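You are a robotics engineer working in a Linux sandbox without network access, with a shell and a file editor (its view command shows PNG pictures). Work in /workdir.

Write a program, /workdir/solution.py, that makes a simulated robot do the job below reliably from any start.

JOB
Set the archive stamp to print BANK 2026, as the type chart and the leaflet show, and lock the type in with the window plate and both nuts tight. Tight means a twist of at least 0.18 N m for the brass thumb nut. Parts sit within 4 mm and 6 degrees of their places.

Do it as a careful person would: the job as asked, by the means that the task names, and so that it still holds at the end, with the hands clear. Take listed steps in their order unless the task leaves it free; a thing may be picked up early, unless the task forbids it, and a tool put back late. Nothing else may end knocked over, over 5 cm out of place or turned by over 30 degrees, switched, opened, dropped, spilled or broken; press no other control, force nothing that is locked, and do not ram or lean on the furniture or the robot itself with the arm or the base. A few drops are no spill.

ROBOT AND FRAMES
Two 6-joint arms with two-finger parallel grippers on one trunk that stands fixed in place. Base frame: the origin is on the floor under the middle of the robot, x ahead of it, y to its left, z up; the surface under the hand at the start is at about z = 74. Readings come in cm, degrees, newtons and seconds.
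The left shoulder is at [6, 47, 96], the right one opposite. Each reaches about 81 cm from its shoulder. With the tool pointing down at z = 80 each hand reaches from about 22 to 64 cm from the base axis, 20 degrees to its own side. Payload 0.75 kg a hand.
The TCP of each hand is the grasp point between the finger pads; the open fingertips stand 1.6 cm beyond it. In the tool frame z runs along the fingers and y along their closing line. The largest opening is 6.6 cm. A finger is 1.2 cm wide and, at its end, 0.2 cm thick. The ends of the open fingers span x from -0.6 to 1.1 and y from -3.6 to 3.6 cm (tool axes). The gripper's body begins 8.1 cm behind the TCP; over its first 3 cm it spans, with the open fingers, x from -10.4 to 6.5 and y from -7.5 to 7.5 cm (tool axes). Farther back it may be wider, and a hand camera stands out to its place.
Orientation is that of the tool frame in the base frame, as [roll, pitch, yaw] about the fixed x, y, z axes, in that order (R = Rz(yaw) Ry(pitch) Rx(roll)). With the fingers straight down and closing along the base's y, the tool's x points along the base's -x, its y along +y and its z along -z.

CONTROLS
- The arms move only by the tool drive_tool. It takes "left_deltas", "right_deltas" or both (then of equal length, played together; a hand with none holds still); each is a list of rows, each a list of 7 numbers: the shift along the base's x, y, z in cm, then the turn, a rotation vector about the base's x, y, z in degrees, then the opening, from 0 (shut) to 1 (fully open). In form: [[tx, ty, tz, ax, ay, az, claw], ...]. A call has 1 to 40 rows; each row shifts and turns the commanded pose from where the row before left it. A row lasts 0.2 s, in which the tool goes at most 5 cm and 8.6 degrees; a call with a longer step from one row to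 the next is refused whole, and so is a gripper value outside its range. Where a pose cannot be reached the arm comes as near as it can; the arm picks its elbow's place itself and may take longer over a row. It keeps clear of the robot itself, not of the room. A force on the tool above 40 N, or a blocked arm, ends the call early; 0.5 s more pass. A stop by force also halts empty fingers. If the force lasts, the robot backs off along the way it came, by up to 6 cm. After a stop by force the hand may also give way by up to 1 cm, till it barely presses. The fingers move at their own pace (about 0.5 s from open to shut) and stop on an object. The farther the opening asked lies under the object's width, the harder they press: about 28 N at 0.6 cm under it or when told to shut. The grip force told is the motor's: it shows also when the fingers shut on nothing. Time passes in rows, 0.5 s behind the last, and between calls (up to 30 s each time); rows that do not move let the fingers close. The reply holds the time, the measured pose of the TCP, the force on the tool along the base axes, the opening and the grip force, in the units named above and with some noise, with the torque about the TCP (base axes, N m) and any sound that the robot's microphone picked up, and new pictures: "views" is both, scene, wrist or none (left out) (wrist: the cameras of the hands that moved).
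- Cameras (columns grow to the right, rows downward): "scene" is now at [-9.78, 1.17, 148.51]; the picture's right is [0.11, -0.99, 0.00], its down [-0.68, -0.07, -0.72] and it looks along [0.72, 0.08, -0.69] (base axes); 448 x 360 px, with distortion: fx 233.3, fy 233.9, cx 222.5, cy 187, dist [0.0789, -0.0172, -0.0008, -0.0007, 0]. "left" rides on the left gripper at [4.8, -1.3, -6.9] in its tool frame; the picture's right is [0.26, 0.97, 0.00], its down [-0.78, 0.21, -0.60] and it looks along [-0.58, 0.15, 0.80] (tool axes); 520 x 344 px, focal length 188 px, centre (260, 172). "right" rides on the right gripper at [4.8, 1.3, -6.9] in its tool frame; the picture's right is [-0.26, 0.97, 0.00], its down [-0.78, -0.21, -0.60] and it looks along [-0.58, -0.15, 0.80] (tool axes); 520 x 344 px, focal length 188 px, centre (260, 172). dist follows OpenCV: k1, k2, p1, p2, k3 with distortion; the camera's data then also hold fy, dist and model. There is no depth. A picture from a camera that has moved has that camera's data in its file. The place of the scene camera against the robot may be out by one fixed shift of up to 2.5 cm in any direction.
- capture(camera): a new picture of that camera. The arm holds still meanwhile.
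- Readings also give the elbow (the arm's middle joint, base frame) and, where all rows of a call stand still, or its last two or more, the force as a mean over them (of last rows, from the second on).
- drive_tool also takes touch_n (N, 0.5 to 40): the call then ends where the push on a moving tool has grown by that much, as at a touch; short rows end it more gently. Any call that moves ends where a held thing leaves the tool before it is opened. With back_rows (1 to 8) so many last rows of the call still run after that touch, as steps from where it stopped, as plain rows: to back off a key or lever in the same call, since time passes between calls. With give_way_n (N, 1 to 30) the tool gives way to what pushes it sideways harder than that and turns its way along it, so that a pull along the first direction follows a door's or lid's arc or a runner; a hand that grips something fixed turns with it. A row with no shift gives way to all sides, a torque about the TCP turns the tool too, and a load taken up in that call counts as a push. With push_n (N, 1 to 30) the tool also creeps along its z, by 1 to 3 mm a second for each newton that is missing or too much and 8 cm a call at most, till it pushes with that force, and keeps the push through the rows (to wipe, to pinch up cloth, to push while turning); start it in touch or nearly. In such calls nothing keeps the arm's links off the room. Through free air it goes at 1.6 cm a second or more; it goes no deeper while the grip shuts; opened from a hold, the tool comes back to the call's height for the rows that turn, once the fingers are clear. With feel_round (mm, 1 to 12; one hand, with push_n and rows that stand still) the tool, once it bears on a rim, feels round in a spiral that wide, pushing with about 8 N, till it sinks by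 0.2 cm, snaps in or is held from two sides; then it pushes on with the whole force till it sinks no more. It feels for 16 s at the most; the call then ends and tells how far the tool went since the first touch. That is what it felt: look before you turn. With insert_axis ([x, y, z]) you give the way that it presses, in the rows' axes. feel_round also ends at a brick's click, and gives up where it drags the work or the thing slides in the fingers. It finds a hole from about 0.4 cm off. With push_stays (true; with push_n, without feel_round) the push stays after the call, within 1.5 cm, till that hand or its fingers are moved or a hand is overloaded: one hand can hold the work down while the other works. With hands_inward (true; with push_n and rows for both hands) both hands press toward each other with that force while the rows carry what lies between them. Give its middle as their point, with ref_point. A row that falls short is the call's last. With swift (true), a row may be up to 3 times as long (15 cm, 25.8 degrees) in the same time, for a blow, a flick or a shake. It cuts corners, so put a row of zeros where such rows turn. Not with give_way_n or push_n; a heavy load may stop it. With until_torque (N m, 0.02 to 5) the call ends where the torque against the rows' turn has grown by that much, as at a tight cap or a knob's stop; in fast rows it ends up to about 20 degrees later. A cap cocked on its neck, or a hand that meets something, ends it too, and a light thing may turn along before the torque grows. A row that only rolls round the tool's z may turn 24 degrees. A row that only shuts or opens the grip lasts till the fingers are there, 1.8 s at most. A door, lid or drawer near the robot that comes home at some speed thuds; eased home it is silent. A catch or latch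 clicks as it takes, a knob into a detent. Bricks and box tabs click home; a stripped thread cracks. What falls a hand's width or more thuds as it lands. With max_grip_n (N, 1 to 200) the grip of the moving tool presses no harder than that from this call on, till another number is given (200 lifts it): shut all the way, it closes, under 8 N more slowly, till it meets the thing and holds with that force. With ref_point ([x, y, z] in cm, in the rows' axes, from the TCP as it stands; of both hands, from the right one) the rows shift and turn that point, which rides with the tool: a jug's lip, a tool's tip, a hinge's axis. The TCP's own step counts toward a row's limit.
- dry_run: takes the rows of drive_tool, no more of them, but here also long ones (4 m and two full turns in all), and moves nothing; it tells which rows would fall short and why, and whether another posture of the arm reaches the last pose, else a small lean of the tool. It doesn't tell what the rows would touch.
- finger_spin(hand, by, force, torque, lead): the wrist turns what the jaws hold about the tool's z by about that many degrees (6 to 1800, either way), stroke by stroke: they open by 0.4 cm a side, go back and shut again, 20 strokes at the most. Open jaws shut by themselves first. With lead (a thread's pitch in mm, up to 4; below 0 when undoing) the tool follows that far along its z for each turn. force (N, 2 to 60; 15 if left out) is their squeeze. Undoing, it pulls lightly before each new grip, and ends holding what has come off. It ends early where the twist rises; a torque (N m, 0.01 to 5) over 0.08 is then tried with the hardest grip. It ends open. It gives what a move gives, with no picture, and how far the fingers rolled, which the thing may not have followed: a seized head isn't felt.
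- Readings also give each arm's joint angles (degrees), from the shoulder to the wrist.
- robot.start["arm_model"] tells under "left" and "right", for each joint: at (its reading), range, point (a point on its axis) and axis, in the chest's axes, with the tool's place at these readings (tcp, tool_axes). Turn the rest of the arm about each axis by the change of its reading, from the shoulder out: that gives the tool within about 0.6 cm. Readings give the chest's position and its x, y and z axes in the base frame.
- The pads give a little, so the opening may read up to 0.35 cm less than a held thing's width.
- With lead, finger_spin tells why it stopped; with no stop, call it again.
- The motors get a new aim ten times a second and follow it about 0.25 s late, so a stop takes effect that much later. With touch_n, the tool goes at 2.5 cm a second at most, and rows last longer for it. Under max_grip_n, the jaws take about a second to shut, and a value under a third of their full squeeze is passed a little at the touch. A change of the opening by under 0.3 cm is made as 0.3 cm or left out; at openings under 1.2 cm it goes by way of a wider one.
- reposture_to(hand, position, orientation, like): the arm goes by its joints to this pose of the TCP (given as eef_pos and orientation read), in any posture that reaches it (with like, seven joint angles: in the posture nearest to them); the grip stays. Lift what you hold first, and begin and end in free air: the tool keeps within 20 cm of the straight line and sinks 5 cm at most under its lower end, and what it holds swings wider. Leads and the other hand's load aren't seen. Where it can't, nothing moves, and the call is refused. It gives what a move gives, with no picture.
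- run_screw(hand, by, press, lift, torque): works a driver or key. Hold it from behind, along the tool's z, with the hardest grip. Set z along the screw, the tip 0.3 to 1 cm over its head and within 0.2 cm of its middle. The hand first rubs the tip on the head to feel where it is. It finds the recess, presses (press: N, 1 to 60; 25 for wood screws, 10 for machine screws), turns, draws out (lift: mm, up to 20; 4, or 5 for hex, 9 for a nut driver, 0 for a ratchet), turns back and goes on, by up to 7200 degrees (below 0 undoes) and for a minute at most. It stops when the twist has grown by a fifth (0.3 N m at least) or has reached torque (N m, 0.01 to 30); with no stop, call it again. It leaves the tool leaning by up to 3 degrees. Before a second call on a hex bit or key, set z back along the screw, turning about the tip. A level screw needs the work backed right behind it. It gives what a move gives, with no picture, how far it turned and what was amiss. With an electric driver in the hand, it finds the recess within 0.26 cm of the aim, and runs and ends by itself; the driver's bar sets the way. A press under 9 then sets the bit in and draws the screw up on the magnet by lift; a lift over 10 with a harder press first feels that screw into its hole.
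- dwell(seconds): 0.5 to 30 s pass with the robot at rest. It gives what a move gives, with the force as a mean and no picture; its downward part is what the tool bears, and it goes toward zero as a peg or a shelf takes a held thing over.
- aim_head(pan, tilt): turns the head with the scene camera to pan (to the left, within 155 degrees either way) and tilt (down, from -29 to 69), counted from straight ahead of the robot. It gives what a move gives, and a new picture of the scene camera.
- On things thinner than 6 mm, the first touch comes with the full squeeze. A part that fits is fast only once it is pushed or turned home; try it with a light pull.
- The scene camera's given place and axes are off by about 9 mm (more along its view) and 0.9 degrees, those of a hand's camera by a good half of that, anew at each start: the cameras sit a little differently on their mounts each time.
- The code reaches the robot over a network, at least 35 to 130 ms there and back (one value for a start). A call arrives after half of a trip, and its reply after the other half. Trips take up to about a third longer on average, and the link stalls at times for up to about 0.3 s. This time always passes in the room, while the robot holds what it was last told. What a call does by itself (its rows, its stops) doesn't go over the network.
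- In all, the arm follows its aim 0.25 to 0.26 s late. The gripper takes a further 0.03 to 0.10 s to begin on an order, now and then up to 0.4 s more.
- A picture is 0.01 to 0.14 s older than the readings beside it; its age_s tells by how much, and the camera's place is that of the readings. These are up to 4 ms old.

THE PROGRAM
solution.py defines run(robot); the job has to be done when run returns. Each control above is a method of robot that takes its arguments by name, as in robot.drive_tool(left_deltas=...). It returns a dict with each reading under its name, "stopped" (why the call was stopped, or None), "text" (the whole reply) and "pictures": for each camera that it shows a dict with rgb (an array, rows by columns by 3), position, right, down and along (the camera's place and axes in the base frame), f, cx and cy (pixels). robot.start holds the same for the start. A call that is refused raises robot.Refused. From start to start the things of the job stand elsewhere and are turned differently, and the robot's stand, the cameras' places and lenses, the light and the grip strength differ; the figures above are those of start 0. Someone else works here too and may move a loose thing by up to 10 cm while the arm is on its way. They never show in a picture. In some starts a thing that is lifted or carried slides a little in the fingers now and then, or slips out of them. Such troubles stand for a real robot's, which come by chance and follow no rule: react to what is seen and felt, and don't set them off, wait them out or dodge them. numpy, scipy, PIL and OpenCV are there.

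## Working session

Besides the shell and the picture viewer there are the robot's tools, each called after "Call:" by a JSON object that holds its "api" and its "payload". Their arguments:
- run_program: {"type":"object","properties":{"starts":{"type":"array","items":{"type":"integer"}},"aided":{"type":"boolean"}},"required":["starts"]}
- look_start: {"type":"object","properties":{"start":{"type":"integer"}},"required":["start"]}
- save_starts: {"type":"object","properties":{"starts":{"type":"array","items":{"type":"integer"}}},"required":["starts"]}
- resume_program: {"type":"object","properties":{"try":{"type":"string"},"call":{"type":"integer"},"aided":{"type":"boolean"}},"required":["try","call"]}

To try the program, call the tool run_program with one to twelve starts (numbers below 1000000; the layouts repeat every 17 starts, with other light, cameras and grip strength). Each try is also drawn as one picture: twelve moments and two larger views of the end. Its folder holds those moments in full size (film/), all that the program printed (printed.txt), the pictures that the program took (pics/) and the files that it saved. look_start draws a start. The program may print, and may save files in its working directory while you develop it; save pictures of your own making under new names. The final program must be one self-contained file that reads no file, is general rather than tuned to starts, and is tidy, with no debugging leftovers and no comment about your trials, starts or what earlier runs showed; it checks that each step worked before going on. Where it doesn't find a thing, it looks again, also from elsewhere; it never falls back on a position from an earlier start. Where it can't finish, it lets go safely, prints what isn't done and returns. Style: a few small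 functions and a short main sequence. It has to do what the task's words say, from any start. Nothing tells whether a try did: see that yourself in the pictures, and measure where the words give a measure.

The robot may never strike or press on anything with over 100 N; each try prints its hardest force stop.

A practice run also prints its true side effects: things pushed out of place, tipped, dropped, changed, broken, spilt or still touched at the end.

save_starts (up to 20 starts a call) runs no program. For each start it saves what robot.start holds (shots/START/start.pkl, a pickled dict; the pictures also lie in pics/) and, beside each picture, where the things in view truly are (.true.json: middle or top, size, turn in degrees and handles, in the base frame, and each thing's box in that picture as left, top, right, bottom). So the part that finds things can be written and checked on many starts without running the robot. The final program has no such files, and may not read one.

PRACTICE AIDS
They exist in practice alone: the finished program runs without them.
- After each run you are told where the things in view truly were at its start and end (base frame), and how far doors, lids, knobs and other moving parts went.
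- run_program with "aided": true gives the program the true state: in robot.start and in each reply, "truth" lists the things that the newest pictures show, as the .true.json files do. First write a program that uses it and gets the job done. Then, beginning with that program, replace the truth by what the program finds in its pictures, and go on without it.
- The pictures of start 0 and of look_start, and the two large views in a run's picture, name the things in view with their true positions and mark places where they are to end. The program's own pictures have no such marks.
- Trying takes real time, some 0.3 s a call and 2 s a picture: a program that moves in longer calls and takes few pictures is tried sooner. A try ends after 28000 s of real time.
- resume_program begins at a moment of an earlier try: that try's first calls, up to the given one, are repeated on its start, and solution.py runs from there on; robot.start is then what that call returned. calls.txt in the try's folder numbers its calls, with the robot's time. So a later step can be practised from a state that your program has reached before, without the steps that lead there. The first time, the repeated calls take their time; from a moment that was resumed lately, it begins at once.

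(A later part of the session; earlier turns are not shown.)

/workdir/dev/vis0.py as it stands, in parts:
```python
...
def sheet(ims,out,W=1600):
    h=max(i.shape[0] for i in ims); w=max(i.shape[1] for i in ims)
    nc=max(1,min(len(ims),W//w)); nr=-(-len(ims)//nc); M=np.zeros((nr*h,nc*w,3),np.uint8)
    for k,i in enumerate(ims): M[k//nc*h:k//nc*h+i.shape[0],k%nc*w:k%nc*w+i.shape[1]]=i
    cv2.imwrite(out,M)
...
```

```bash
cd /workdir && cat dev/vis0.py && cat dev/mod0.py && cat dev/shape.py && cat dev/e1.py
```

```text
import numpy as np, cv2
from kin import *
inv=np.linalg.inv
def apply(T,p): return np.asarray(p)@T[:3,:3].T+T[:3,3]
def nudge(T,d): return T@frame(d[:3],turn(d[3:]))
TABLE=np.array([98.,116,128]); STEEL=(120,118,112); WOOD=(160,112,60); GREEN=(36,54,38); RED=(125,42,34); WHITE=(195,192,185)
DARK=(62,40,38); INK=(215,170,140); BRASS=(140,105,35); BLACK=(35,35,35)
def rect(x0,x1,y0,y1,z): return np.array([[x0,y0,z],[x1,y0,z],[x1,y1,z],[x0,y1,z]],float)
def ring(r,z,y=0,n=20):
    a=np.arange(n)*2*np.pi/n; return np.c_[r*np.cos(a),y+r*np.sin(a),np.full(n,z)]
def prism(low,high,colour,shade=.7):
    side=tuple(np.multiply(colour,shade))
    return [(high,colour),(low[::-1],side)]+[(np.array([low[i-1],low[i],high[i],high[i-1]]),side) for i in range(len(low))]
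def box(x0,x1,y0,y1,z0,z1,colour): return prism(rect(x0,x1,y0,y1,z0),rect(x0,x1,y0,y1,z1),colour)
def normal(p):
    n=np.cross(p[:-1]-p[-1],p[1:]-p[-1]).sum(0); return n/np.linalg.norm(n)
class Model:
    def __init__(s,faces):
        s.polys=[np.asarray(p,float) for p,c in faces]; s.colours=np.array([c for p,c in faces],float)
        s.normals=np.array([normal(p) for p in s.polys]); s.points=np.concatenate(s.polys)
        s.first=np.array([p[0] for p in s.polys]); s.cuts=np.cumsum([0]+[len(p) for p in s.polys])
def clip(p,near=1.5):
    out=[]
    for a,b in zip(np.roll(p,1,0),p):
        if (a[2]<near)!=(b[2]<near): out.append(a+(b-a)*(near-a[2])/(b[2]-a[2]))
        if b[2]>=near: out.append(b)
    return np.array(out)
def inside(a,w,h):
    b=np.roll(a,1,0); y=np.arange(h)[:,None]
    row,e=np.nonzero((a[:,1]<=y)!=(b[:,1]<=y)); a,b=a[e],b[e]
    x=a[:,0]+(row-a[:,1])*(b[:,0]-a[:,0])/(b[:,1]-a[:,1])
    cuts=np.sort(row*w+np.clip(np.ceil(x),0,w).astype(int))
    return np.repeat(np.arange(len(cuts)+1)%2==1,np.diff(np.r_[0,cuts,w*h])).reshape(h,w)
def render(bodies,K,size):
    """bodies: (model, pose in camera). K: f,cx,cy. returns face index (0: none) and inverse depth"""
    f,cx,cy=K; ids=np.zeros(size[::-1],np.int32); near=np.zeros(size[::-1],np.float32); k=1
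    U=((np.arange(size[0])-cx)/f).astype(np.float32); V=((np.arange(size[1])-cy)/f).astype(np.float32)
    for m,T in bodies:
        P=apply(T,m.points); N=m.normals@T[:3,:3].T; D=(N*P[m.cuts[:-1]]).sum(1)
        for i in np.flatnonzero(D<-.02):
            p=P[m.cuts[i]:m.cuts[i+1]]
            if p[:,2].min()<1.5:
                p=clip(p)
                if len(p)<3: continue
            uv=p[:,:2]/p[:,2:]*f+(cx,cy)
            x0,y0=np.clip(np.floor(uv.min(0)).astype(int),0,size); x1,y1=np.clip(uv.max(0).astype(int)+2,0,size)
            if x1<=x0 or y1<=y0: continue
            mask=inside(uv-(x0,y0),x1-x0,y1-y0)
            a,b,c=(N[i]/D[i]).astype(np.float32); z=np.minimum(a*U[x0:x1]+(b*V[y0:y1,None]+c),np.float32(1/p[:,2].min()))
            hit=mask&(z>near[y0:y1,x0:x1])
            np.copyto(near[y0:y1,x0:x1],z,where=hit); ids[y0:y1,x0:x1][hit]=k+i
        k+=len(m.polys)
    return ids,near
def blur(a,s): return cv2.GaussianBlur(a,(0,0),s)
class Pic:
    def __init__(s,p,valid=None):
        rgb=p['rgb'].astype(np.float32); s.K=np.array([p['f'],p['cx']-.5,p['cy']-.5])
        blue=(rgb[...,2]>1.1*rgb[...,0])&(rgb[...,2]>50)
        s.rgb=rgb*(TABLE/np.median(rgb[blue],0)).astype(np.float32)
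        s.valid=np.ones(rgb.shape[:2],bool) if valid is None else valid
        s.soft=.8
    def pixel(s,p): return p[...,:2]/np.maximum(p[...,2:],.5)*s.K[0]+s.K[1:]
class Patch:
    def __init__(s,pic,bodies,step,zoom=3):
        m,T=bodies[0]; uv=pic.pixel(apply(T,m.points)); h,w=pic.valid.shape; pad=7*step
        lo=np.clip(uv.min(0)-pad,0,(w,h)).astype(int); hi=np.clip(uv.max(0)+pad,0,(w,h)).astype(int)
        s.size=tuple(int(v) for v in (hi-lo)//step); hi=lo+np.array(s.size)*step; s.lo=lo
        s.rgb=cv2.resize(pic.rgb[lo[1]:hi[1],lo[0]:hi[0]],s.size,interpolation=cv2.INTER_AREA)
        s.valid=cv2.resize(pic.valid[lo[1]:hi[1],lo[0]:hi[0]].astype(np.float32),s.size,interpolation=cv2.INTER_AREA)>.99
        s.K=np.r_[pic.K[0],pic.K[1:]-lo+.5]/step-(0,.5,.5); s.zoom=zoom; s.soft=max(pic.soft/step,.6)
        s.colours=np.concatenate([[TABLE]]+[m.colours for m,T in bodies]).astype(np.float32); s.nominal=s.colours.copy()
    def draw(s,bodies):
        z=s.zoom; s.ids,near=render(bodies,(s.K+(0,.5,.5))*z-(0,.5,.5),(s.size[0]*z,s.size[1]*z))
        s.mid=s.ids[z//2::z,z//2::z]; s.near=near[z//2::z,z//2::z]
        return s.paint()
    def paint(s): return blur(cv2.resize(s.colours[s.ids],s.size,interpolation=cv2.INTER_AREA),s.soft)
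    def recolour(s,drawn):
        i=s.mid[s.valid]; n=len(s.colours); r=(s.rgb-drawn)[s.valid]
        s.colours+=((np.stack([np.bincount(i,r[:,c],n) for c in range(3)],1)+3*(s.nominal-s.colours))/(np.bincount(i,minlength=n)+3)[:,None]).astype(np.float32)
        return s.paint()
    def detail(s,a):
        v=s.valid.astype(np.float32)[...,None]
        return (blur(a*v,.7)/(blur(v,.7)[...,None]+1e-3)-blur(a*v,2.5)/(blur(v,2.5)[...,None]+1e-3))@MIX
MIX=np.array([[.33,.33,.33],[1.,0,-1],[.5,-1,.5]],np.float32).T*np.float32([.6,1,1])
def linearise(pt,bodies,adapt):
    drawn=pt.draw(bodies)
    if adapt: drawn=pt.recolour(drawn)
    m,T=bodies[0]; own=(pt.mid>0)&(pt.mid<=len(m.polys)); k=np.ones((5,5),np.uint8)
    near=cv2.dilate(np.where(own,pt.near,0),k); front=cv2.dilate(np.where(own,0,pt.near),np.ones((7,7),np.uint8))
    want=pt.detail(drawn); seen=pt.detail(pt.rgb)
    gx,gy=[cv2.Sobel(want,-1,*d,scale=1/8) for d in ((1,0),(0,1))]
    use=(near>0)&(front<near*1.02)&(cv2.erode(pt.valid.astype(np.uint8),np.ones((3,3)))>0)&((gx**2+gy**2).sum(2)+(want**2).sum(2)>1)
    v,u=np.nonzero(use); ray=np.c_[(u-pt.K[1])/pt.K[0],(v-pt.K[2])/pt.K[0],np.ones(len(u))]; iz=near[use]
    g=np.stack([gx[use],gy[use],-gx[use]*ray[:,:1]-gy[use]*ray[:,1:2]],2)*(-pt.K[0]*iz)[:,None,None]@T[:3,:3]
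    p=apply(inv(T),ray/iz[:,None])
    J=np.concatenate([g,np.radians(np.cross(p[:,None],g))],2)
    r=(seen-want)[use]
    e=blur(((seen-want)**2).sum(2),1.)[use]; w=1/(1+e/(20+(.5 if adapt else 3)*blur((want**2).sum(2),1.5)[use]))
    a,b=seen[use],want[use]; score=(a*b).sum()/np.sqrt((a*a).sum()*(b*b).sum()+1e-6)
    pt.use=use; pt.drawn=drawn
    return J,r,w,score
def fit(pic,model,T,others=(),sigma=(1,1,1,4,4,4),steps=(4,2,1),iters=6,adapt=None,verbose=False):
    T0=T; P=np.diag(1/np.array(sigma,float)**2)
    for step in steps:
        pt=Patch(pic,[(model,T),*others],step)
        for it in range(iters):
            J,r,w,score=linearise(pt,[(model,T),*others],step<=2 if adapt is None else adapt)
            Jw=(J*w[:,None,None]).reshape(-1,6)/400; H=Jw.T@J.reshape(-1,6)
            E=inv(T)@T0
            d=np.linalg.solve(H+P,Jw.T@r.ravel()+P@np.r_[E[:3,3],rotvec(E[:3,:3])])
            T=nudge(T,d)
            if verbose: print(step,it,d,score)
            if it and d@H@d<.3: break
    return T,score,H,pt
def overlay(pic,bodies,s=2):
    h,w=pic.valid.shape
    ids,_=render(bodies,(pic.K+(0,.5,.5))*s-(0,.5,.5),(w*s,h*s))
    im=cv2.resize(np.clip(pic.rgb*1.2,0,255).astype(np.uint8)[...,::-1],None,fx=s,fy=s,interpolation=cv2.INTER_CUBIC)
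    e=(ids!=np.roll(ids,1,0))|(ids!=np.roll(ids,1,1)); im[e]=im[e]*.4+np.array([0,150,0])
    bad=cv2.resize((~pic.valid).astype(np.uint8),None,fx=s,fy=s,interpolation=0)>0; im[bad]=im[bad]*.7+(40,0,40)
    return im
def sheet(ims,out,W=1600):
    h=max(i.shape[0] for i in ims); w=max(i.shape[1] for i in ims)
    nc=max(1,min(len(ims),W//w)); nr=-(-len(ims)//nc); M=np.zeros((nr*h,nc*w,3),np.uint8)
    for k,i in enumerate(ims): M[k//nc*h:k//nc*h+i.shape[0],k%nc*w:k%nc*w+i.shape[1]]=i
    cv2.imwrite(out,M)
def campose(p): return frame(p['position'],Rot.from_matrix(np.c_[p['right'],p['down'],p['along']]).as_matrix())
from vis0 import *
BL=dict(wx=2.5,wy=13.1,wz=2.5,sx=2.3,sy=12.8,sz=3.3,cx=1.55,cy=7.5,stud=11.,sr=.3,sh=4.6,tr=.22,th=5.1,gx=3.7,gy0=10.,gy1=14.3,gz=1.2,ly=3.4,lz0=1.,lz1=2.3,wl=7.4,wl0=2.5,wl1=2.9)
def block(d=BL):
    globals().update(d)
    F=box(-wx,wx,-wy,wy,0,wz,WOOD)
    F+=[(rect(-cx,cx,-cy,cy,wz+.01),WOOD)]
    for s in (-1,1):
        F+=box(*sorted((s*cx,s*sx)),-cy,cy,wz,sz,STEEL)+box(-sx,sx,*sorted((s*cy,s*sy)),wz,sz,STEEL)
        F+=prism(ring(sr,sz,s*stud,10),ring(sr,sh,s*stud,10),STEEL,1)+prism(ring(tr,sh,s*stud,10),ring(tr,th,s*stud,10),STEEL,1)
        F+=box(-gx,gx,*sorted((s*wy,s*gy1)),0,gz,GREEN)
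        for t in (-1,1): F+=box(*sorted((t*wx,t*gx)),*sorted((s*gy0,s*wy)),0,gz,GREEN)
    F+=[(np.array([[-wx-.01,ly,lz0],[-wx-.01,-ly,lz0],[-wx-.01,-ly,lz1],[-wx-.01,ly,lz1]]),(140,135,130))]
    F+=box(-wx,-sx,-wl,wl,wz,wl1,(170,170,165))
    return Model(F)
FI=dict(tx=.514,ty=.2,tz=1.6,bx=1.581,by=1.71,bx2=1.367,tx2=.484,y0=.096,t0=.123,b0=.311)
def fingers(width,d=FI):
    F=[]
    for s in (-1,1):
        def quad(x,x2,y,z,x0):
            q=np.array([[-x,0,z],[x,0,z],[x2,y,z],[-x2,y,z]])+(x0,width/2+d['y0'],0)
            return q if s>0 else (q*(1,-1,1))[::-1]
        F+=prism(quad(d['bx'],d['bx2'],d['by'],-3,d['b0']),quad(d['tx'],d['tx2'],d['ty'],d['tz'],d['t0']),BLACK,1)
    return Model(F)
def mount(h):
    s=1 if h=='left' else -1
    return frame([4.8,-1.27*s,-6.9],Rot.from_matrix(np.c_[[.256*s,.967,0],[-.776,.206*s,-.596],[-.577,.153*s,.802]]).as_matrix())

HULL=[[(.64,1.6,.3),(-.39,1.6,.3),(-2.1,-7.5,3.4),(2.9,-7.5,3.4)],[(1.5,-2.4,2.),(0,-3,2.),(-1,-7.5,3.4),(3.,-7.5,3.4),(3.,-4.2,2.3),(2.55,-3.2,2.2)]]
def finger_mask(pic,T,width,grow=3):
    m=np.zeros(pic.valid.shape,np.uint8)
    for s in (-1,1):
        for part in HULL:
            p=np.array([(x,s*(width/2+.09+y*k),z) for x,z,y in part for k in (0,1)])
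            uv=pic.pixel(apply(T,p))
            cv2.fillConvexPoly(m,cv2.convexHull(np.round(uv).astype(np.int32)),1)
    return cv2.dilate(m,np.ones((grow,grow)))>0
from mod0 import *
import pickle
np.set_printoptions(precision=3,suppress=True,linewidth=200)
def shape_step(items,make,dims,keys,sigma,eps=.03,ds=.15,step=1):
    """items: dicts pic,T,T0,arg,(others). one joint GN step"""
    A=np.eye(len(keys))/ds**2; b=np.zeros(len(keys)); P=np.diag(1/np.array(sigma,float)**2); back=[]; sc=[]
    for it in items:
        Hs=0;gs=0
        for pic,arg in it['views']:
            m=make(arg,dims); T=it['T']; oth=it.get('others',lambda T:[])(T)
            pt=Patch(pic,[(m,T)]+oth,step,zoom=5)
            for _ in range(3): J,r,w,score=linearise(pt,[(m,T)]+oth,True)
            use=pt.use; cols=[]; sc.append(score)
            for k in keys:
                e=eps*step
                d=[pt.detail(pt.draw([(make(arg,{**dims,k:dims[k]+s*e}),T)]+oth))[use] for s in (1,-1)]
                cols.append((d[0]-d[1])/(2*e))
            J=np.concatenate([J,np.stack(cols,2)],2); n=J.shape[2]
            Jw=(J*w[:,None,None]).reshape(-1,n)/400
            Hs=Hs+Jw.T@J.reshape(-1,n); gs=gs+Jw.T@r.ravel()
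        E=inv(it['T'])@it['T0']; Hs[:6,:6]+=P; gs[:6]+=P@np.r_[E[:3,3],rotvec(E[:3,:3])]
        Hi=inv(Hs[:6,:6]); A+=Hs[6:,6:]-Hs[6:,:6]@Hi@Hs[:6,6:]; b+=gs[6:]-Hs[6:,:6]@Hi@gs[:6]
        back.append((Hi,Hs,gs))
    x=np.linalg.solve(A,b)
    for it,(Hi,Hs,gs) in zip(items,back): it['T']=nudge(it['T'],Hi@(gs[:6]-Hs[:6,6:]@x))
    for k,v in zip(keys,x): dims[k]=float(dims[k]+v)
    print(' '.join(f'{k}={dims[k]:.3f}({s:.3f})' for k,s in zip(keys,np.sqrt(np.diag(inv(A))))),'score %.3f min %.3f'%(np.mean(sc),np.min(sc)),flush=True)
def run(robot):
    L=Arm(robot,'left');Rr=Arm(robot,'right')
    Rr.go(frame([30,-30,92],DOWN),tries=1)
    for A,p in ((L,[28,30,90]),(Rr,[28,-32,90])):
        A.go(frame(p,ry(12)@DOWN),tries=2)
        for w in [6.6,5.5,4.4,3.3,2.2,1.3,0]:
            A.grip(w); A.shot('finger')
        A.grip(6.6)
    B=[45,10,77.4]
    for yaw,tilt,t,off in [(0,0,B,[2,0,14]),(0,0,B,[2,0,8]),(0,10,[45,19,77.4],[1,0,4]),(0,-25,[45,19,77.4],[0,0,4]),(-45,-10,[45,19,77.4],[0,0,4]),(-90,-10,[45,19,77.4],[0,0,4]),
                      (-90,-10,[45,10,77.4],[0,0,4]),(-90,-15,[45,3,77.4],[0,0,4]),(-45,-20,[45,2,77.4],[0,0,4]),(0,-20,[45,4,77.4],[0,0,4]),(0,0,[45,10,77.4],[0,0,4]),
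                      (45,0,[45,10,77.4],[0,0,5]),(90,10,[45,6,77.4],[0,0,4]),(90,10,[45,12,77.4],[0,0,4]),(90,0,[45,19,77.4],[0,0,4]),(90,10,[45,10,77.4],[0,0,12])]:
        L.view('block',t,rz(yaw)@ry(tilt)@DOWN,off)
    P=np.array([57.6,39.4,75.7]);u=rz(-101)[:,0]
    for yaw,tilt,t,off in [(0,0,P,[2,0,14]),(-11,0,P,[2,0,8]),(-11,-10,P+9*u,[0,0,4]),(-11,-10,P-9*u,[0,0,4]),(-56,0,P,[0,0,5]),(-101,0,P,[0,0,5]),(-101,0,P+9*u,[0,0,4]),(-101,0,P-9*u,[0,0,4]),(79,0,P,[0,0,5])]:
        L.view('plate',t,rz(yaw)@ry(tilt)@DOWN,off)
    for name,p,y in [('5',[43,36.5],-86),('B',[49.1,37.5],-95),('2',[40.2,45.7],-67),('N',[35.8,31.5],-112),('S',[33.3,26.7],-97),('0',[36.9,19.7],-124)]:
        L.view(name,p+[76.6],rz(y)@ry(10)@DOWN,[1,0,3.5])
        L.view(name,p+[76.6],rz(y+60)@ry(-20)@DOWN,[0,0,3.5])
        if name in '5S': L.view(name,p+[76.6],rz(y)@ry(-25)@DOWN,[0,0,3.5])
    L.go(frame([30,40,92],DOWN),tries=1)
    for name,p,y in [('A',[29.4,-5.6],-90),('K',[37.4,-8.9],-117),('2',[39.4,-17],-83),('X',[49,-16.5],-97),('6',[51.6,-5.3],-121)]:
        Rr.view(name,p+[76.6],rx(10)@rz(y+180)@DOWN,[1,0,3.5])
        Rr.view(name,p+[76.6],rz(30)@ry(-20)@DOWN,[0,0,3.5])
    for tilt in (-10,-30,-45):
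        Rr.view('nut',[55.8,-20.8,75.1],rz(28)@ry(tilt)@DOWN,[0,0,4])
    for yaw,tilt,t,off in [(45,-25,[45,-1,77.4],[0,0,4]),(90,-20,[45,-1,77.4],[0,0,4]),(45,-45,[45,-1,77.4],[0,0,4]),(45,-30,[45,6,77.4],[0,0,8])]:
        Rr.view('block',t,rz(yaw)@ry(tilt)@DOWN,off)
    pickle.dump((LOG,SHOTS),open('log.pkl','wb'))
```

```bash
cd /workdir && cat tmp/t.py tmp/t2.py; cat runs/005_start13/printed.txt | head -120; ls runs/005_start13 runs/005_start13/film; cat shots/0/pics/000_scene.true.json | head -150
```

```text
import sys; sys.path.insert(0,'dev')
from shape import *
LOG,SH=pickle.load(open('runs/005_start13/log.pkl','rb'))
def near_tips(pic,T,w,r=55):
    m=np.zeros(pic.valid.shape,np.uint8)
    for s in (-1,1): cv2.circle(m,tuple(int(v) for v in pic.pixel(apply(T,[0,s*w/2,1.6]))),r,1,-1)
    pic.valid=m>0
items=[]
def add(h,views):
    T0=inv(mount(h)); vs=[]
    for p,w in views:
        pic=Pic(p); v=pic.rgb.max(2); lo=np.percentile(v,25); k=np.clip((v-lo-8)/(100-lo),0,1)[...,None]
        pic.rgb=(k*TABLE+(1-k)*np.array(BLACK)).astype(np.float32); vs.append((pic,w))
    pic,w=vs[0]; T=T0
    for steps,r in (((8,4),90),((4,2),65)):
        near_tips(pic,T,w,r)
        T,sc,H,pt=fit(pic,fingers(w),T,sigma=(.6,.6,.6,.1,.1,.1),steps=steps,iters=10,adapt=False)
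    for pic,w in vs: near_tips(pic,T,w)
    items.append(dict(T=T,T0=T0,views=vs,h=h))
add('left',[(s['pic'],s['width']) for s in SH[:5]]); add('right',[(s['pic'],s['width']) for s in SH[7:12]])
for k in range(17):
    d=pickle.load(open(f'shots/{k}/start.pkl','rb'))
    for h in ('left','right'): add(h,[(d['pictures'][h],6.59)])
for st in (2,2,2,2,2,2,1,1,1):
    shape_step(items,fingers,FI,['tx','bx','by','bx2','tx2','y0','t0','b0'],(.4,.4,.4,.3,.3,.3),step=st,ds=.5)
    E=np.array([np.r_[(inv(it['T'])-mount(it['h']))[:3,3],rotvec((inv(it['T'])@it['T0'])[:3,:3])] for it in items]); print(E.mean(0),E.std(0))
print(E)
sheet([overlay(it['views'][0][0],[(fingers(it['views'][0][1]),it['T'])])[160:460,260:790] for it in items[:15]],'tmp/a.png')
pickle.dump([it['T'] for it in items[:2]],open('tmp/eye13.pkl','wb'))
import sys; sys.path.insert(0,'dev')
from shape import *
LOG,SH=pickle.load(open('runs/005_start13/log.pkl','rb')); EYE=dict(zip(('left','right'),pickle.load(open('tmp/eye13.pkl','rb'))))
ims=[]
for i in (0,2,3,4,6,7,9,11,13):
    s=SH[i]; pic=Pic(s['pic']); pic.valid=~finger_mask(pic,EYE[s['h']],s['width'])
    ims.append(overlay(pic,[],1))
sheet(ims,'tmp/a.png')
right [ 30. -30.  92.] k 0 err [ 0.1   0.03 -0.88 -0.81  0.28  0.2 ] mid [ 0.27  1.45  0.3  -0.28 -1.06  0.32]
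left [28. 30. 90.] k 1 err [-0.24  0.12 -0.72  0.96  0.97 -0.13] mid [ 0.06  0.17  0.25 -0.19 -0.1  -0.13]
right [ 28. -32.  90.] k 1 err [-0.51 -0.11 -0.54 -0.7   1.32 -0.55] mid [ 0.58  1.99  0.19 -0.65 -1.15  0.86]
left [47.  10.  91.4] k 4 err [-0.07 -0.32 -0.12 -0.63 -0.25 -0.33] mid [ 0.2  -0.4  -1.19  0.44  0.27 -0.02]
left [47.  10.  85.4] k 4 err [ 0.31  0.24 -0.04  0.14 -0.38  0.5 ] mid [-0.28 -0.45 -1.13  0.12  0.28  0.14]
left [46.68 19.   81.17] k 4 err [-0.19 -0.05 -0.45  0.56  0.16 -0.31] mid [ 0.04 -0.32 -0.92 -0.03  0.59 -0.05]
left [43.31 19.   81.03] k 4 err [-0.17 -0.04  0.29 -0.11  0.1  -0.35] mid [-0.08 -0.88 -0.82  1.25  0.42 -0.94]
left [44.51 19.49 81.34] k 4 err [-0.06 -0.15 -0.1  -0.34 -0.04  0.06] mid [ 0.44 -0.87 -0.86 -0.58  0.39  1.18]
left [45.   19.69 81.34] k 4 err [-0.35 -0.03  0.08  0.22  0.1  -0.31] mid [ 0.66 -1.74  0.5  -1.14 -0.5   1.38]
left [45.   10.69 81.34] k 4 err [-0.15  0.21 -0.12  0.28  0.84 -0.3 ] mid [ 0.27 -1.21 -0.16 -0.75 -0.37  0.62]
left [45.    4.04 81.26] k 4 err [ 0.33 -0.31  0.42 -0.77 -0.65 -0.33] mid [ 0.25 -1.48 -0.73 -0.78 -0.17  0.19]
left [44.03  2.97 81.16] k 4 err [ 0.31 -0.2   0.53 -0.49  0.21  0.32] mid [ 0.07 -0.93 -1.34 -0.22  0.75  0.56]
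left [43.63  4.   81.16] k 4 err [-0.12 -0.29 -0.45  0.02 -0.31 -0.26] mid [ 0.19 -0.37 -1.45  0.05  0.47  0.22]
left [45.  10.  81.4] k 4 err [ 0.07  0.    0.35 -0.5   0.02  0.34] mid [-0.08 -1.39 -0.79  0.5   0.06  0.03]
left [45.  10.  82.4] k 4 err [ 0.26  0.39 -0.41  0.32 -0.01 -0.17] mid [-0.23 -1.26  0.07  0.54 -0.48 -0.44]
left [45.    6.69 81.34] k 4 err [-0.15  0.09 -0.54  0.24  0.7  -0.06] mid [-0.08 -1.1   0.18  1.11 -0.92 -0.68]
left [45.   12.69 81.34] k 4 err [ 0.34  0.1  -0.12 -0.06 -0.4   0.09] mid [-0.36 -1.04 -0.24  1.02 -0.77 -0.82]
left [45.  19.  81.4] k 4 err [ 0.39 -0.17 -0.21 -0.42 -0.26 -0.09] mid [-0.41 -0.99 -0.1   0.8  -1.05 -0.77]
left [45.   12.08 89.22] k 4 err [ 0.11  0.13 -0.05 -0.18  0.22  0.16] mid [-0.38 -1.73  0.51  0.98 -0.76 -0.66]
left [59.6 39.4 89.7] k 4 err [-0.06 -0.31 -0.   -0.13 -0.27  0.37] mid [ 0.25 -1.03 -0.87 -0.19  0.42  0.64]
left [59.56 39.02 83.7 ] k 4 err [-0.16  0.17  0.1   0.54  0.34  0.18] mid [ 0.03 -1.31 -0.54 -0.55  0.7   0.48]
left [55.2  30.7  79.64] k 4 err [-0.2  -0.26 -0.06  0.14 -0.32 -0.23] mid [ 0.33 -0.97 -0.64 -0.73  0.17  0.83]
left [58.64 48.37 79.64] k 4 err [ 0.14  0.46  0.35  0.52 -0.32 -0.6 ] mid [-0.26 -1.1  -1.   -0.76  0.53  0.04]
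left [57.6 39.4 80.7] k 4 err [ 0.21 -0.29  0.14 -0.38 -0.49 -0.48] mid [ 0.3  -1.14 -0.68 -0.69 -0.42  0.63]
left [57.6 39.4 80.7] k 4 err [ 0.    0.3  -0.06  0.4  -0.   -0.32] mid [ 0.21 -1.18  0.4  -1.02 -0.98  0.71]
left [55.88 30.57 79.7 ] k 4 err [ 0.15 -0.18 -0.04 -0.47 -0.41  0.18] mid [ 0.28 -1.27  0.48 -0.67 -1.53  0.78]
left [59.32 48.23 79.7 ] k 4 err [-0.03  0.35 -0.03 -0.4   0.1  -0.01] mid [-0.11 -1.56  0.53 -0.3  -1.34  0.19]
left [57.6 39.4 80.7] k 4 err [ 0.08  0.26  0.07  0.39 -0.21 -0.07] mid [-0.24 -1.13 -0.57  0.46  0.2  -0.38]
left [43.11 34.91 79.87] k 4 err [-0.22  0.47 -0.58  0.36  0.23 -0.07] mid [ 0.36 -0.52  0.56 -1.41 -1.22  1.5 ]
left [41.92 37.02 79.89] k 4 err [ 0.03  0.11 -0.54 -0.26  0.34  0.08] mid [ 0.14  0.31 -0.71 -1.63 -0.01  1.76]
left [42.9  37.98 79.77] k 4 err [ 0.03  0.13  0.18  0.41 -0.02  0.26] mid [ 0.44 -1.41 -0.21 -0.38 -0.79  0.8 ]
left [48.96 35.91 79.87] k 4 err [-0.06  0.03  0.18 -0.04  0.14 -0.18] mid [ 0.39 -1.38  0.02 -0.69 -0.55  0.63]
left [48.12 38.19 79.89] k 4 err [-0.1  -0.19 -0.44  0.    0.54 -0.21] mid [ 0.65 -0.43 -0.55 -1.75 -0.13  2.16]
left [40.82 44.23 79.87] k 4 err [-0.04  0.13  0.26 -0.36 -0.42  0.85] mid [ 0.4  -1.09  0.02 -0.85 -0.39  1.41]
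left [39.01 45.85 79.89] k 4 err [ 0.12  0.23 -0.35  0.03  0.38  0.28] mid [ 0.4   0.04 -0.81 -3.86  0.18  4.41]
left [35.2  30.02 79.87] k 4 err [ 0.09 -0.07  0.26 -0.49 -0.44 -0.11] mid [ 0.39 -0.95  0.19 -1.19 -0.79  1.3 ]
left [35.06 32.44 79.89] k 4 err [-0.09 -0.   -0.42  0.12  0.84  0.08] mid [ 0.79  0.35 -0.73 -2.12 -0.41  2.78]
left [33.11 25.12 79.87] k 4 err [-0.11  0.07  0.32 -0.12 -0.08  0.07] mid [ 0.61 -1.01 -0.06 -0.77  0.05  1.11]
left [32.34 27.42 79.89] k 4 err [-0.14  0.02 -0.4   0.58  0.3  -0.12] mid [ 0.92  0.45 -0.69 -5.03 -0.08  5.87]
left [33.48 28.17 79.77] k 4 err [ 0.32 -0.05  0.49 -0.68 -0.56 -0.1 ] mid [ 0.28 -0.91 -0.14  0.39 -1.08 -0.23]
left [36.01 18.38 79.87] k 4 err [-0.23  0.5  -0.2   1.12  0.46 -0.54] mid [ 0.49 -0.87  0.37 -1.3  -0.46  1.4 ]
left [36.38 20.78 79.89] k 4 err [ 0.07 -0.04 -0.36  0.11  0.59  0.2 ] mid [ 0.6  -0.25 -0.74 -1.94 -0.14  2.73]
left [30. 40. 92.] k 0 err [-0.54 -0.52 -0.69 -1.2   1.81 -1.12] mid [ 0.75  0.65 -0.13 -0.03 -0.28  0.86]
right [29.4  -5.22 80.22] k 4 err [ 0.12  0.16 -0.19  0.1  -0.56  0.3 ] mid [ 0.84  0.23 -0.27 -2.56 -2.04  2.34]
right [28.36 -6.2  79.89] k 4 err [ 0.15 -0.09 -0.23  0.15 -0.06 -0.18] mid [ 0.02  1.08 -1.45 -1.28  0.09  1.29]
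right [37.85 -8.63 80.2 ] k 4 err [ 0.32  0.1   0.08  0.28 -0.79  0.34] mid [ 0.73  0.02 -0.18 -2.34 -1.78  1.65]
right [36.36 -9.5  79.89] k 4 err [-0.46 -0.21 -0.23 -0.67  0.2   0.23] mid [ 0.69  0.51 -0.34 -2.61  0.44  2.44]
right [ 39.28 -16.63  80.22] k 4 err [ 0.67  0.31  0.51  0.38 -0.59  0.39] mid [ 0.68 -0.15  0.48 -1.97 -3.28  1.46]
right [ 38.36 -17.6   79.89] k 4 err [-0.    0.2  -0.27  0.05 -0.51  1.12] mid [ 0.77  1.35 -1.11 -4.33 -0.37  3.83]
right [ 49.12 -16.13  80.22] k 4 err [-0.   -0.03  0.15 -0.24  0.07 -0.2 ] mid [ 0.86 -0.59  0.85 -1.69 -2.99  1.49]
right [ 47.96 -17.1   79.89] k 4 err [-0.02 -0.18 -0.18  0.02 -0.01 -0.11] mid [ 0.65  0.83 -0.81 -3.17 -0.39  3.29]
right [52.12 -5.06 80.2 ] k 4 err [-0.1  -0.15 -0.61 -0.12  0.55 -0.35] mid [ 0.47 -1.44  2.11 -1.43 -2.23  0.62]
right [50.56 -5.9  79.89] k 4 err [-0.01 -0.08 -0.24 -0.39  0.04  0.19] mid [ 0.48  0.65 -1.61 -1.88  0.42  1.61]
right [ 55.19 -21.13  79.04] k 4 err [-0.62 -0.16 -0.56 -0.7   0.85  0.46] mid [ 0.7   0.28 -0.45 -2.25 -0.49  1.61]
right [ 54.03 -21.74  78.56] k 4 err [-0.09 -0.42 -0.01 -0.39  0.25 -0.32] mid [ 0.77  0.22 -0.39 -7.97 -0.81  8.43]
STOP stopped in row 5 (right hand): the force on the tool passed its limit at 44 N (the readings are from after the stop); the commanded pose is now the measured one
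right [ 53.3  -22.13  77.93] k 4 err [ -7.31  -3.59 -13.85 -19.61  43.83   2.35] mid [  -0.74   -3.13   19.91  156.04 -142.63 -157.87]
right [43.8  -2.2  81.03] k 4 err [ -4.72  33.85 -29.05   6.69 -45.93  52.41] mid [ 130.2    34.85  178.43  270.22 -521.18 -430.4 ]
right [45.   -2.37 81.16] k 4 err [ -1.8   34.29 -29.58  22.19 -43.1   91.75] mid [ 311.95  130.47  287.61  267.83 -874.98 -833.01]
STOP stopped in row 29 (right hand): the arm was blocked (hand on something outside); the commanded pose is now the measured one
right [43.   -3.   80.23] k 4 err [ -4.04   2.96  -4.31 -21.17  65.05  46.96] mid [  422.59    91.5    514.62   -99.72 -1417.16  -613.9 ]
right [42.17  3.17 84.33] k 4 err [ 14.11  16.3  -20.99  63.74  20.76  35.8 ] mid [  330.32     9.45   749.16   249.36 -1668.97  -652.67]
runs/005_start13:
calls.txt
film
film.png
log.pkl
pics
printed.txt
solution.py

runs/005_start13/film:
00_0s.png
01_22s.png
02_45s.png
03_67s.png
04_91s.png
05_116s.png
06_145s.png
07_181s.png
08_226s.png
09_280s.png
10_347s.png
11_419s.png
{"time_s": 0.0, "things": [{"name": "letter b type", "centre": [50.2, 38.0, 75.3], "size": [1.8, 3.0, 2.6], "yaw": -105.0, "tilt": 0, "foot_top_z": [74.0, 76.6], "box": [144, 208, 153, 218]}, {"name": "letter a type", "centre": [35.6, -12.0, 75.3], "size": [1.9, 3.0, 2.6], "yaw": -72.0, "tilt": 0, "foot_top_z": [74.0, 76.6], "box": [275, 249, 284, 260]}, {"name": "letter n type", "centre": [33.3, 39.6, 75.3], "size": [1.9, 3.0, 2.6], "yaw": -97.0, "tilt": 0, "foot_top_z": [74.0, 76.6], "box": [123, 245, 134, 257]}, {"name": "letter k type", "centre": [38.4, -25.5, 75.3], "size": [1.8, 3.0, 2.6], "yaw": -108.0, "tilt": 0, "foot_top_z": [74.0, 76.6], "box": [315, 245, 324, 257]}, {"name": "type spacer", "centre": [44.0, 31.1, 75.0], "size": [1.0, 3.0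, 2.0], "yaw": -105.0, "tilt": 0, "foot_top_z": [74.0, 76.0], "box": [159, 223, 165, 232]}, {"name": "figure two type", "centre": [41.5, -15.4, 75.3], "size": [1.6, 3.0, 2.6], "yaw": -112.0, "tilt": 0, "foot_top_z": [74.0, 76.6], "box": [284, 235, 291, 246]}, {"name": "figure nought type", "centre": [49.9, 29.3, 75.3], "size": [1.6, 3.0, 2.6], "yaw": -77.0, "tilt": 0, "foot_top_z": [74.0, 76.6], "box": [168, 210, 173, 219]}, {"name": "figure two type", "centre": [47.7, 42.8, 75.3], "size": [1.6, 3.0, 2.6], "yaw": -87.0, "tilt": 0, "foot_top_z": [74.0, 76.6], "box": [130, 212, 138, 222]}, {"name": "figure six type", "centre": [48.4, -9.9, 75.3], "size": [1.6, 3.0, 2.6], "yaw": -120.0, "tilt": 0, "foot_top_z": [74.0, 76.6], "box": [267, 218, 274, 229]}, {"name": "window plate", "centre": [60.1, 26.6, 75.5], "size": [25.6, 4.6, 0.4], "yaw": -104.0, "tilt": 0, "foot_top_z": [75.3, 75.7], "box": [153, 186, 212, 207]}, {"name": "brass thumb nut", "centre": [54.1, -1.8, 74.5], "size": [2.6, 2.6, 1.1], "yaw": 66.0, "tilt": 0, "foot_top_z": [74.0, 75.1]}, {"name": "brass thumb nut", "centre": [56.4, -18.4, 74.5], "size": [2.6, 2.6, 1.1], "yaw": 114.0, "tilt": 0, "foot_top_z": [74.0, 75.1], "box": [287, 207, 294, 214]}, {"name": "figure five type", "centre": [43.0, 36.5, 75.3], "size": [1.6, 3.0, 2.6], "yaw": -86.0, "tilt": 0, "foot_top_z": [74.0, 76.6], "box": [143, 223, 151, 232]}, {"name": "stamp block", "centre": [45.0, 10.0, 76.6], "size": [26.2, 5.0, 5.1], "yaw": -90.0, "tilt": 0, "foot_top_z": [74.0, 79.1], "box": [181, 217, 253, 236]}, {"name": "letter x type", "centre": [49.0, -16.5, 75.3], "size": [1.9, 3.0, 2.6], "yaw": -97.0, "tilt": 0, "foot_top_z": [74.0, 76.6], "box": [285, 219, 291, 229]}, {"name": "plate rest", "centre": [60.1, 26.6, 74.6], "size": [22.0, 6.0, 1.3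], "yaw": -104.0, "tilt": 0, "foot_top_z": [74.0, 75.3], "box": [156, 187, 207, 210]}]}
```

View /workdir/start0/pics/000_scene.png

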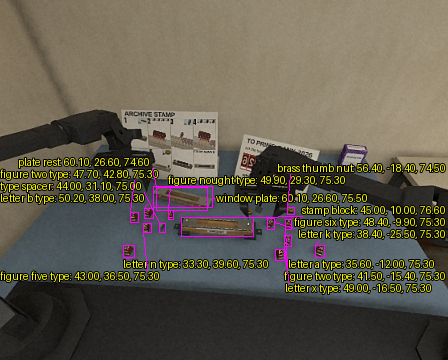

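```bash
cd /workdir && cat tmp/up.py tmp/crop.py; python3 - <<'E'
import sys; sys.path.insert(0,'dev')
from shape import *
ims=[cv2.imread(f'tmp/g/{i:02d}.png') for i in range(14,30)]
sheet(ims[:12],'tmp/a.png',1600)
ims=[cv2.imread(f'tmp/g/{i:02d}.png') for i in list(range(26,39))]
sheet(ims[:12],'tmp/b.png',1600)
E
```

```text
import sys,cv2,numpy as np
# usage: up.py out scale rot files...
out=sys.argv[1]; s=float(sys.argv[2]); rot=int(sys.argv[3]); fs=sys.argv[4:]
ims=[]
for f in fs:
    im=cv2.imread(f)
    if rot: im=im[::-1,::-1]
    im=cv2.resize(im,None,fx=s,fy=s,interpolation=cv2.INTER_CUBIC)
    cv2.putText(im,f.split('/')[-1],(5,15),0,0.5,(0,255,255),1)
    ims.append(im)
h=max(i.shape[0] for i in ims); w=max(i.shape[1] for i in ims)
nc=max(1,min(len(ims),int(1600//w)))
nr=-(-len(ims)//nc)
M=np.zeros((nr*h,nc*w,3),np.uint8)
for k,i in enumerate(ims): M[k//nc*h:k//nc*h+i.shape[0],k%nc*w:k%nc*w+i.shape[1]]=i
cv2.imwrite(out,M)
import sys,cv2,numpy as np
# crop.py out scale file:x0,y0,x1,y1 ...   (grid ticks in source px)
out=sys.argv[1]; s=int(sys.argv[2]); ims=[]
for a in sys.argv[3:]:
    f,b=a.split(':'); x0,y0,x1,y1=map(int,b.split(','))
    im=cv2.imread(f)[y0:y1,x0:x1]
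    im=(255*(im/255.)**0.7).astype(np.uint8)
    im=cv2.resize(im,None,fx=s,fy=s,interpolation=cv2.INTER_CUBIC)
    for x in range(-(-x0//10)*10,x1,10):
        X=int((x-x0+.5)*s); cv2.line(im,(X,0),(X,6),(0,255,255),1)
        if x%20==0: cv2.putText(im,str(x),(X-12,18),0,0.4,(0,255,255),1)
    for y in range(-(-y0//10)*10,y1,10):
        Y=int((y-y0+.5)*s); cv2.line(im,(0,Y),(6,Y),(0,255,255),1)
        if y%20==0: cv2.putText(im,str(y),(8,Y+4),0,0.4,(0,255,255),1)
    ims.append(im)
h=max(i.shape[0] for i in ims); w=max(i.shape[1] for i in ims)
nc=max(1,min(len(ims),int(1640//w))); nr=-(-len(ims)//nc)
M=np.zeros((nr*h,nc*w,3),np.uint8)
for k,i in enumerate(ims): M[k//nc*h:k//nc*h+i.shape[0],k%nc*w:k%nc*w+i.shape[1]]=i
cv2.imwrite(out,M)
```

View /workdir/tmp/a.png

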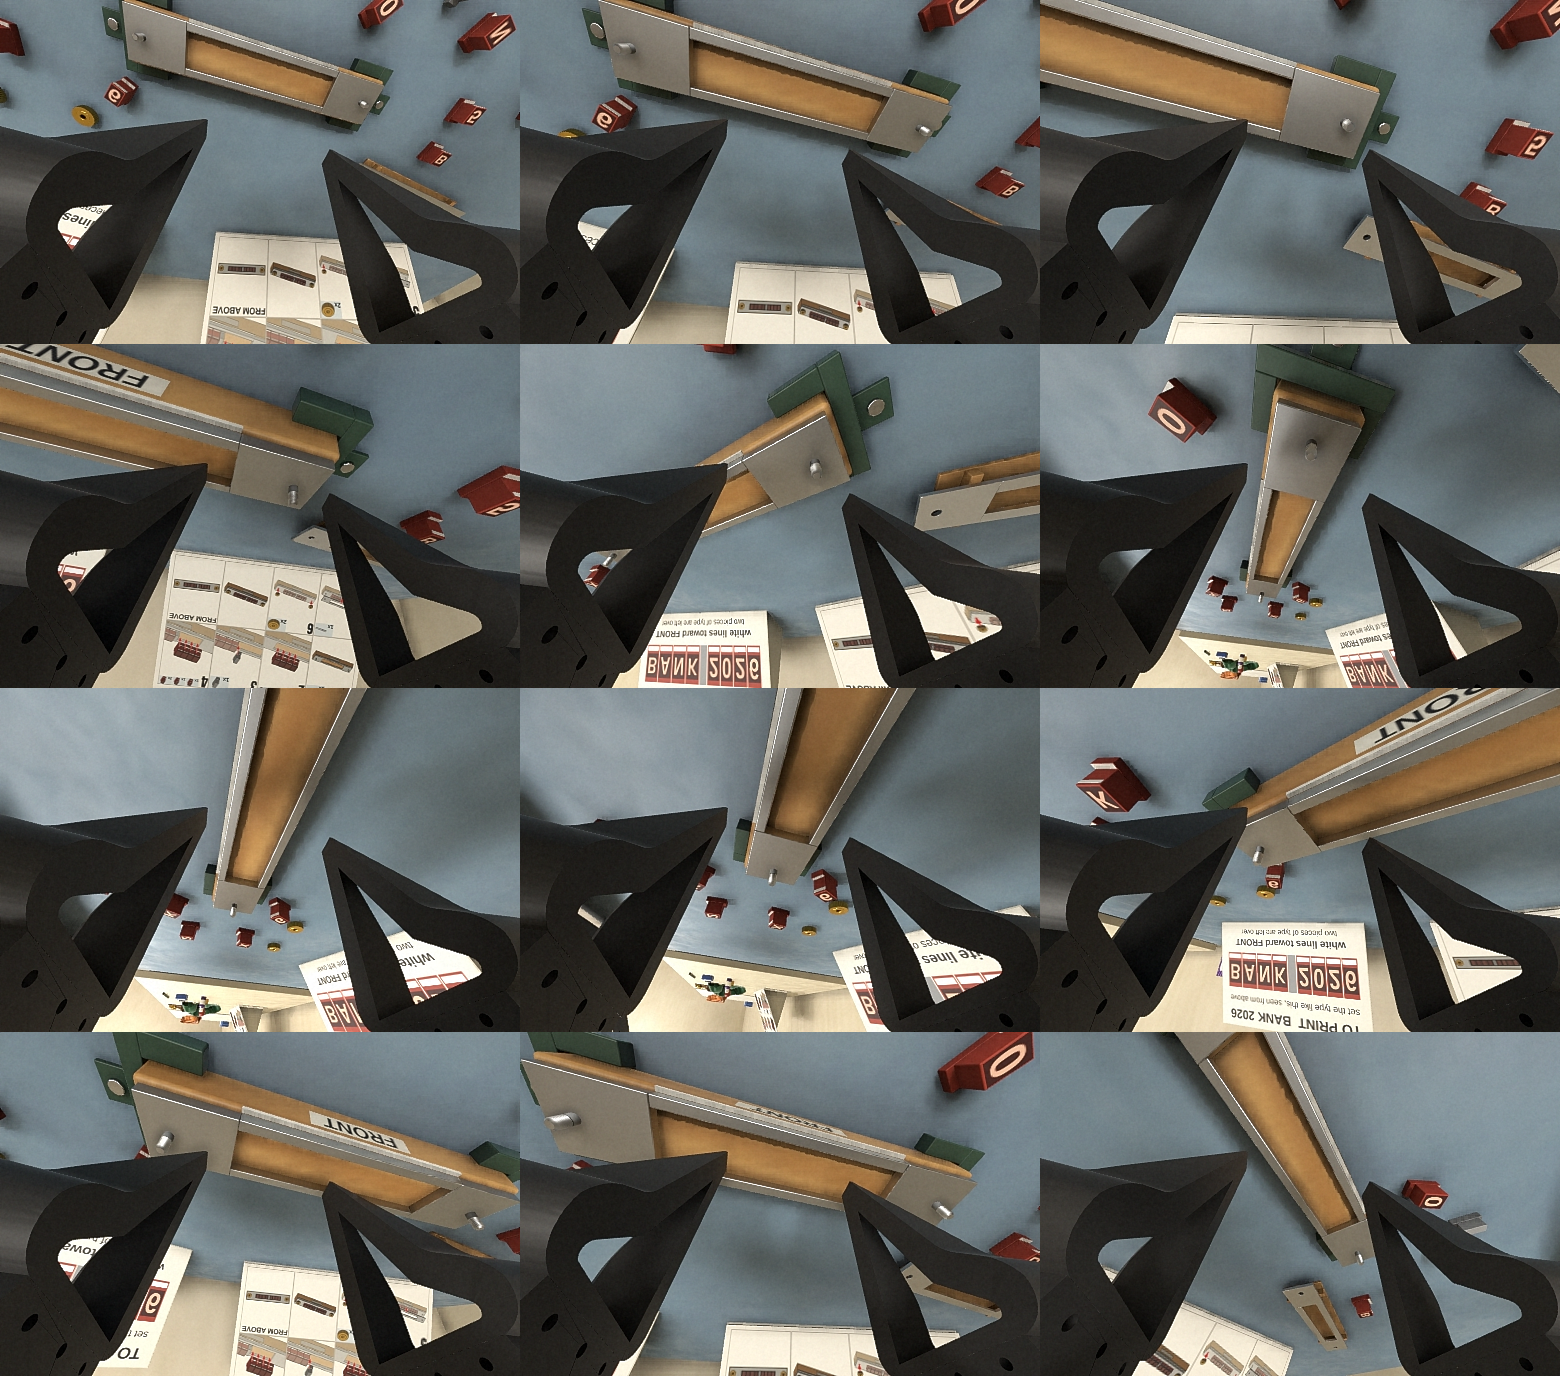

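View /workdir/tmp/b.png

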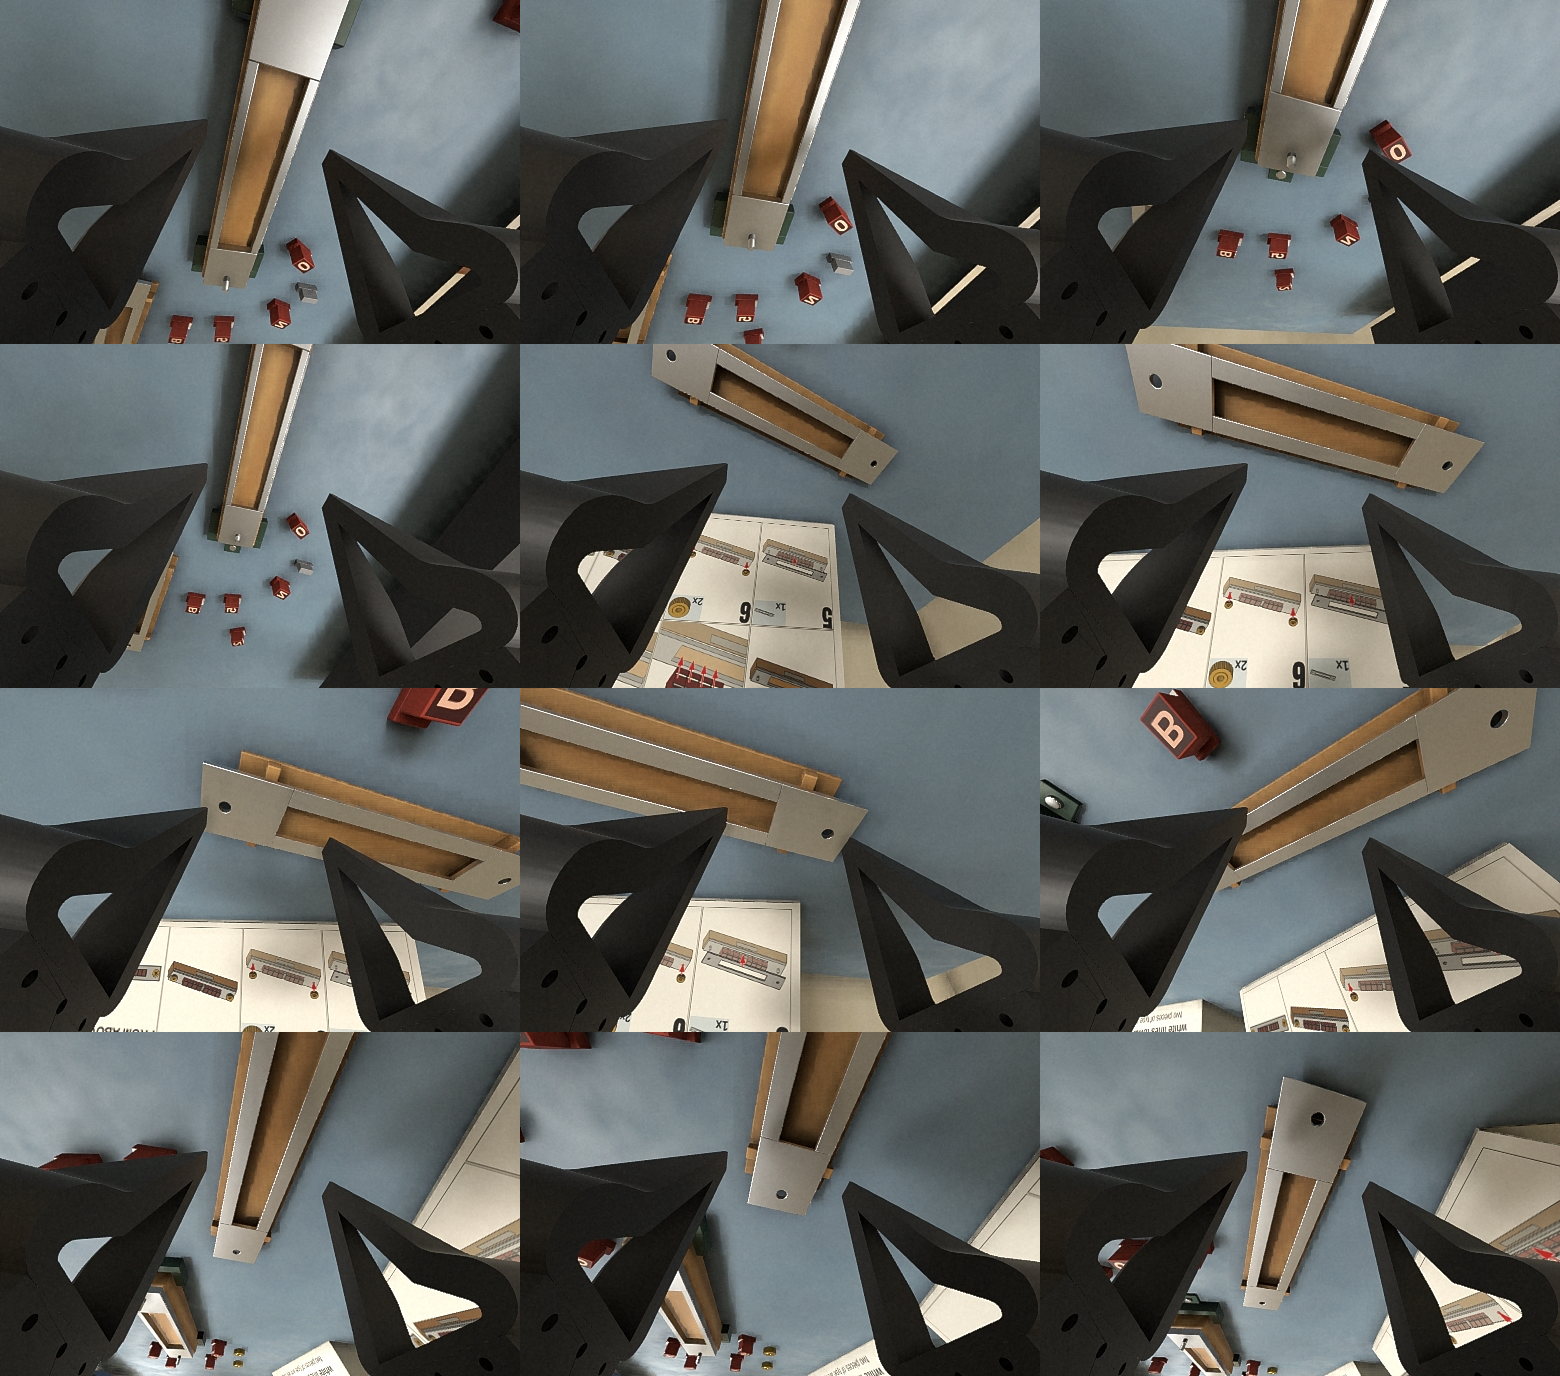

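```bash
cd /workdir && python3 - <<'E'
import sys; sys.path.insert(0,'dev')
from shape import *
ims=[cv2.resize(cv2.imread(f'tmp/g/{i:02d}.png')[40:200,190:350],None,fx=2,fy=2,interpolation=cv2.INTER_CUBIC) for i in range(39,64)]
sheet(ims,'tmp/a.png',1600)
E
```

```text
(no output)
```

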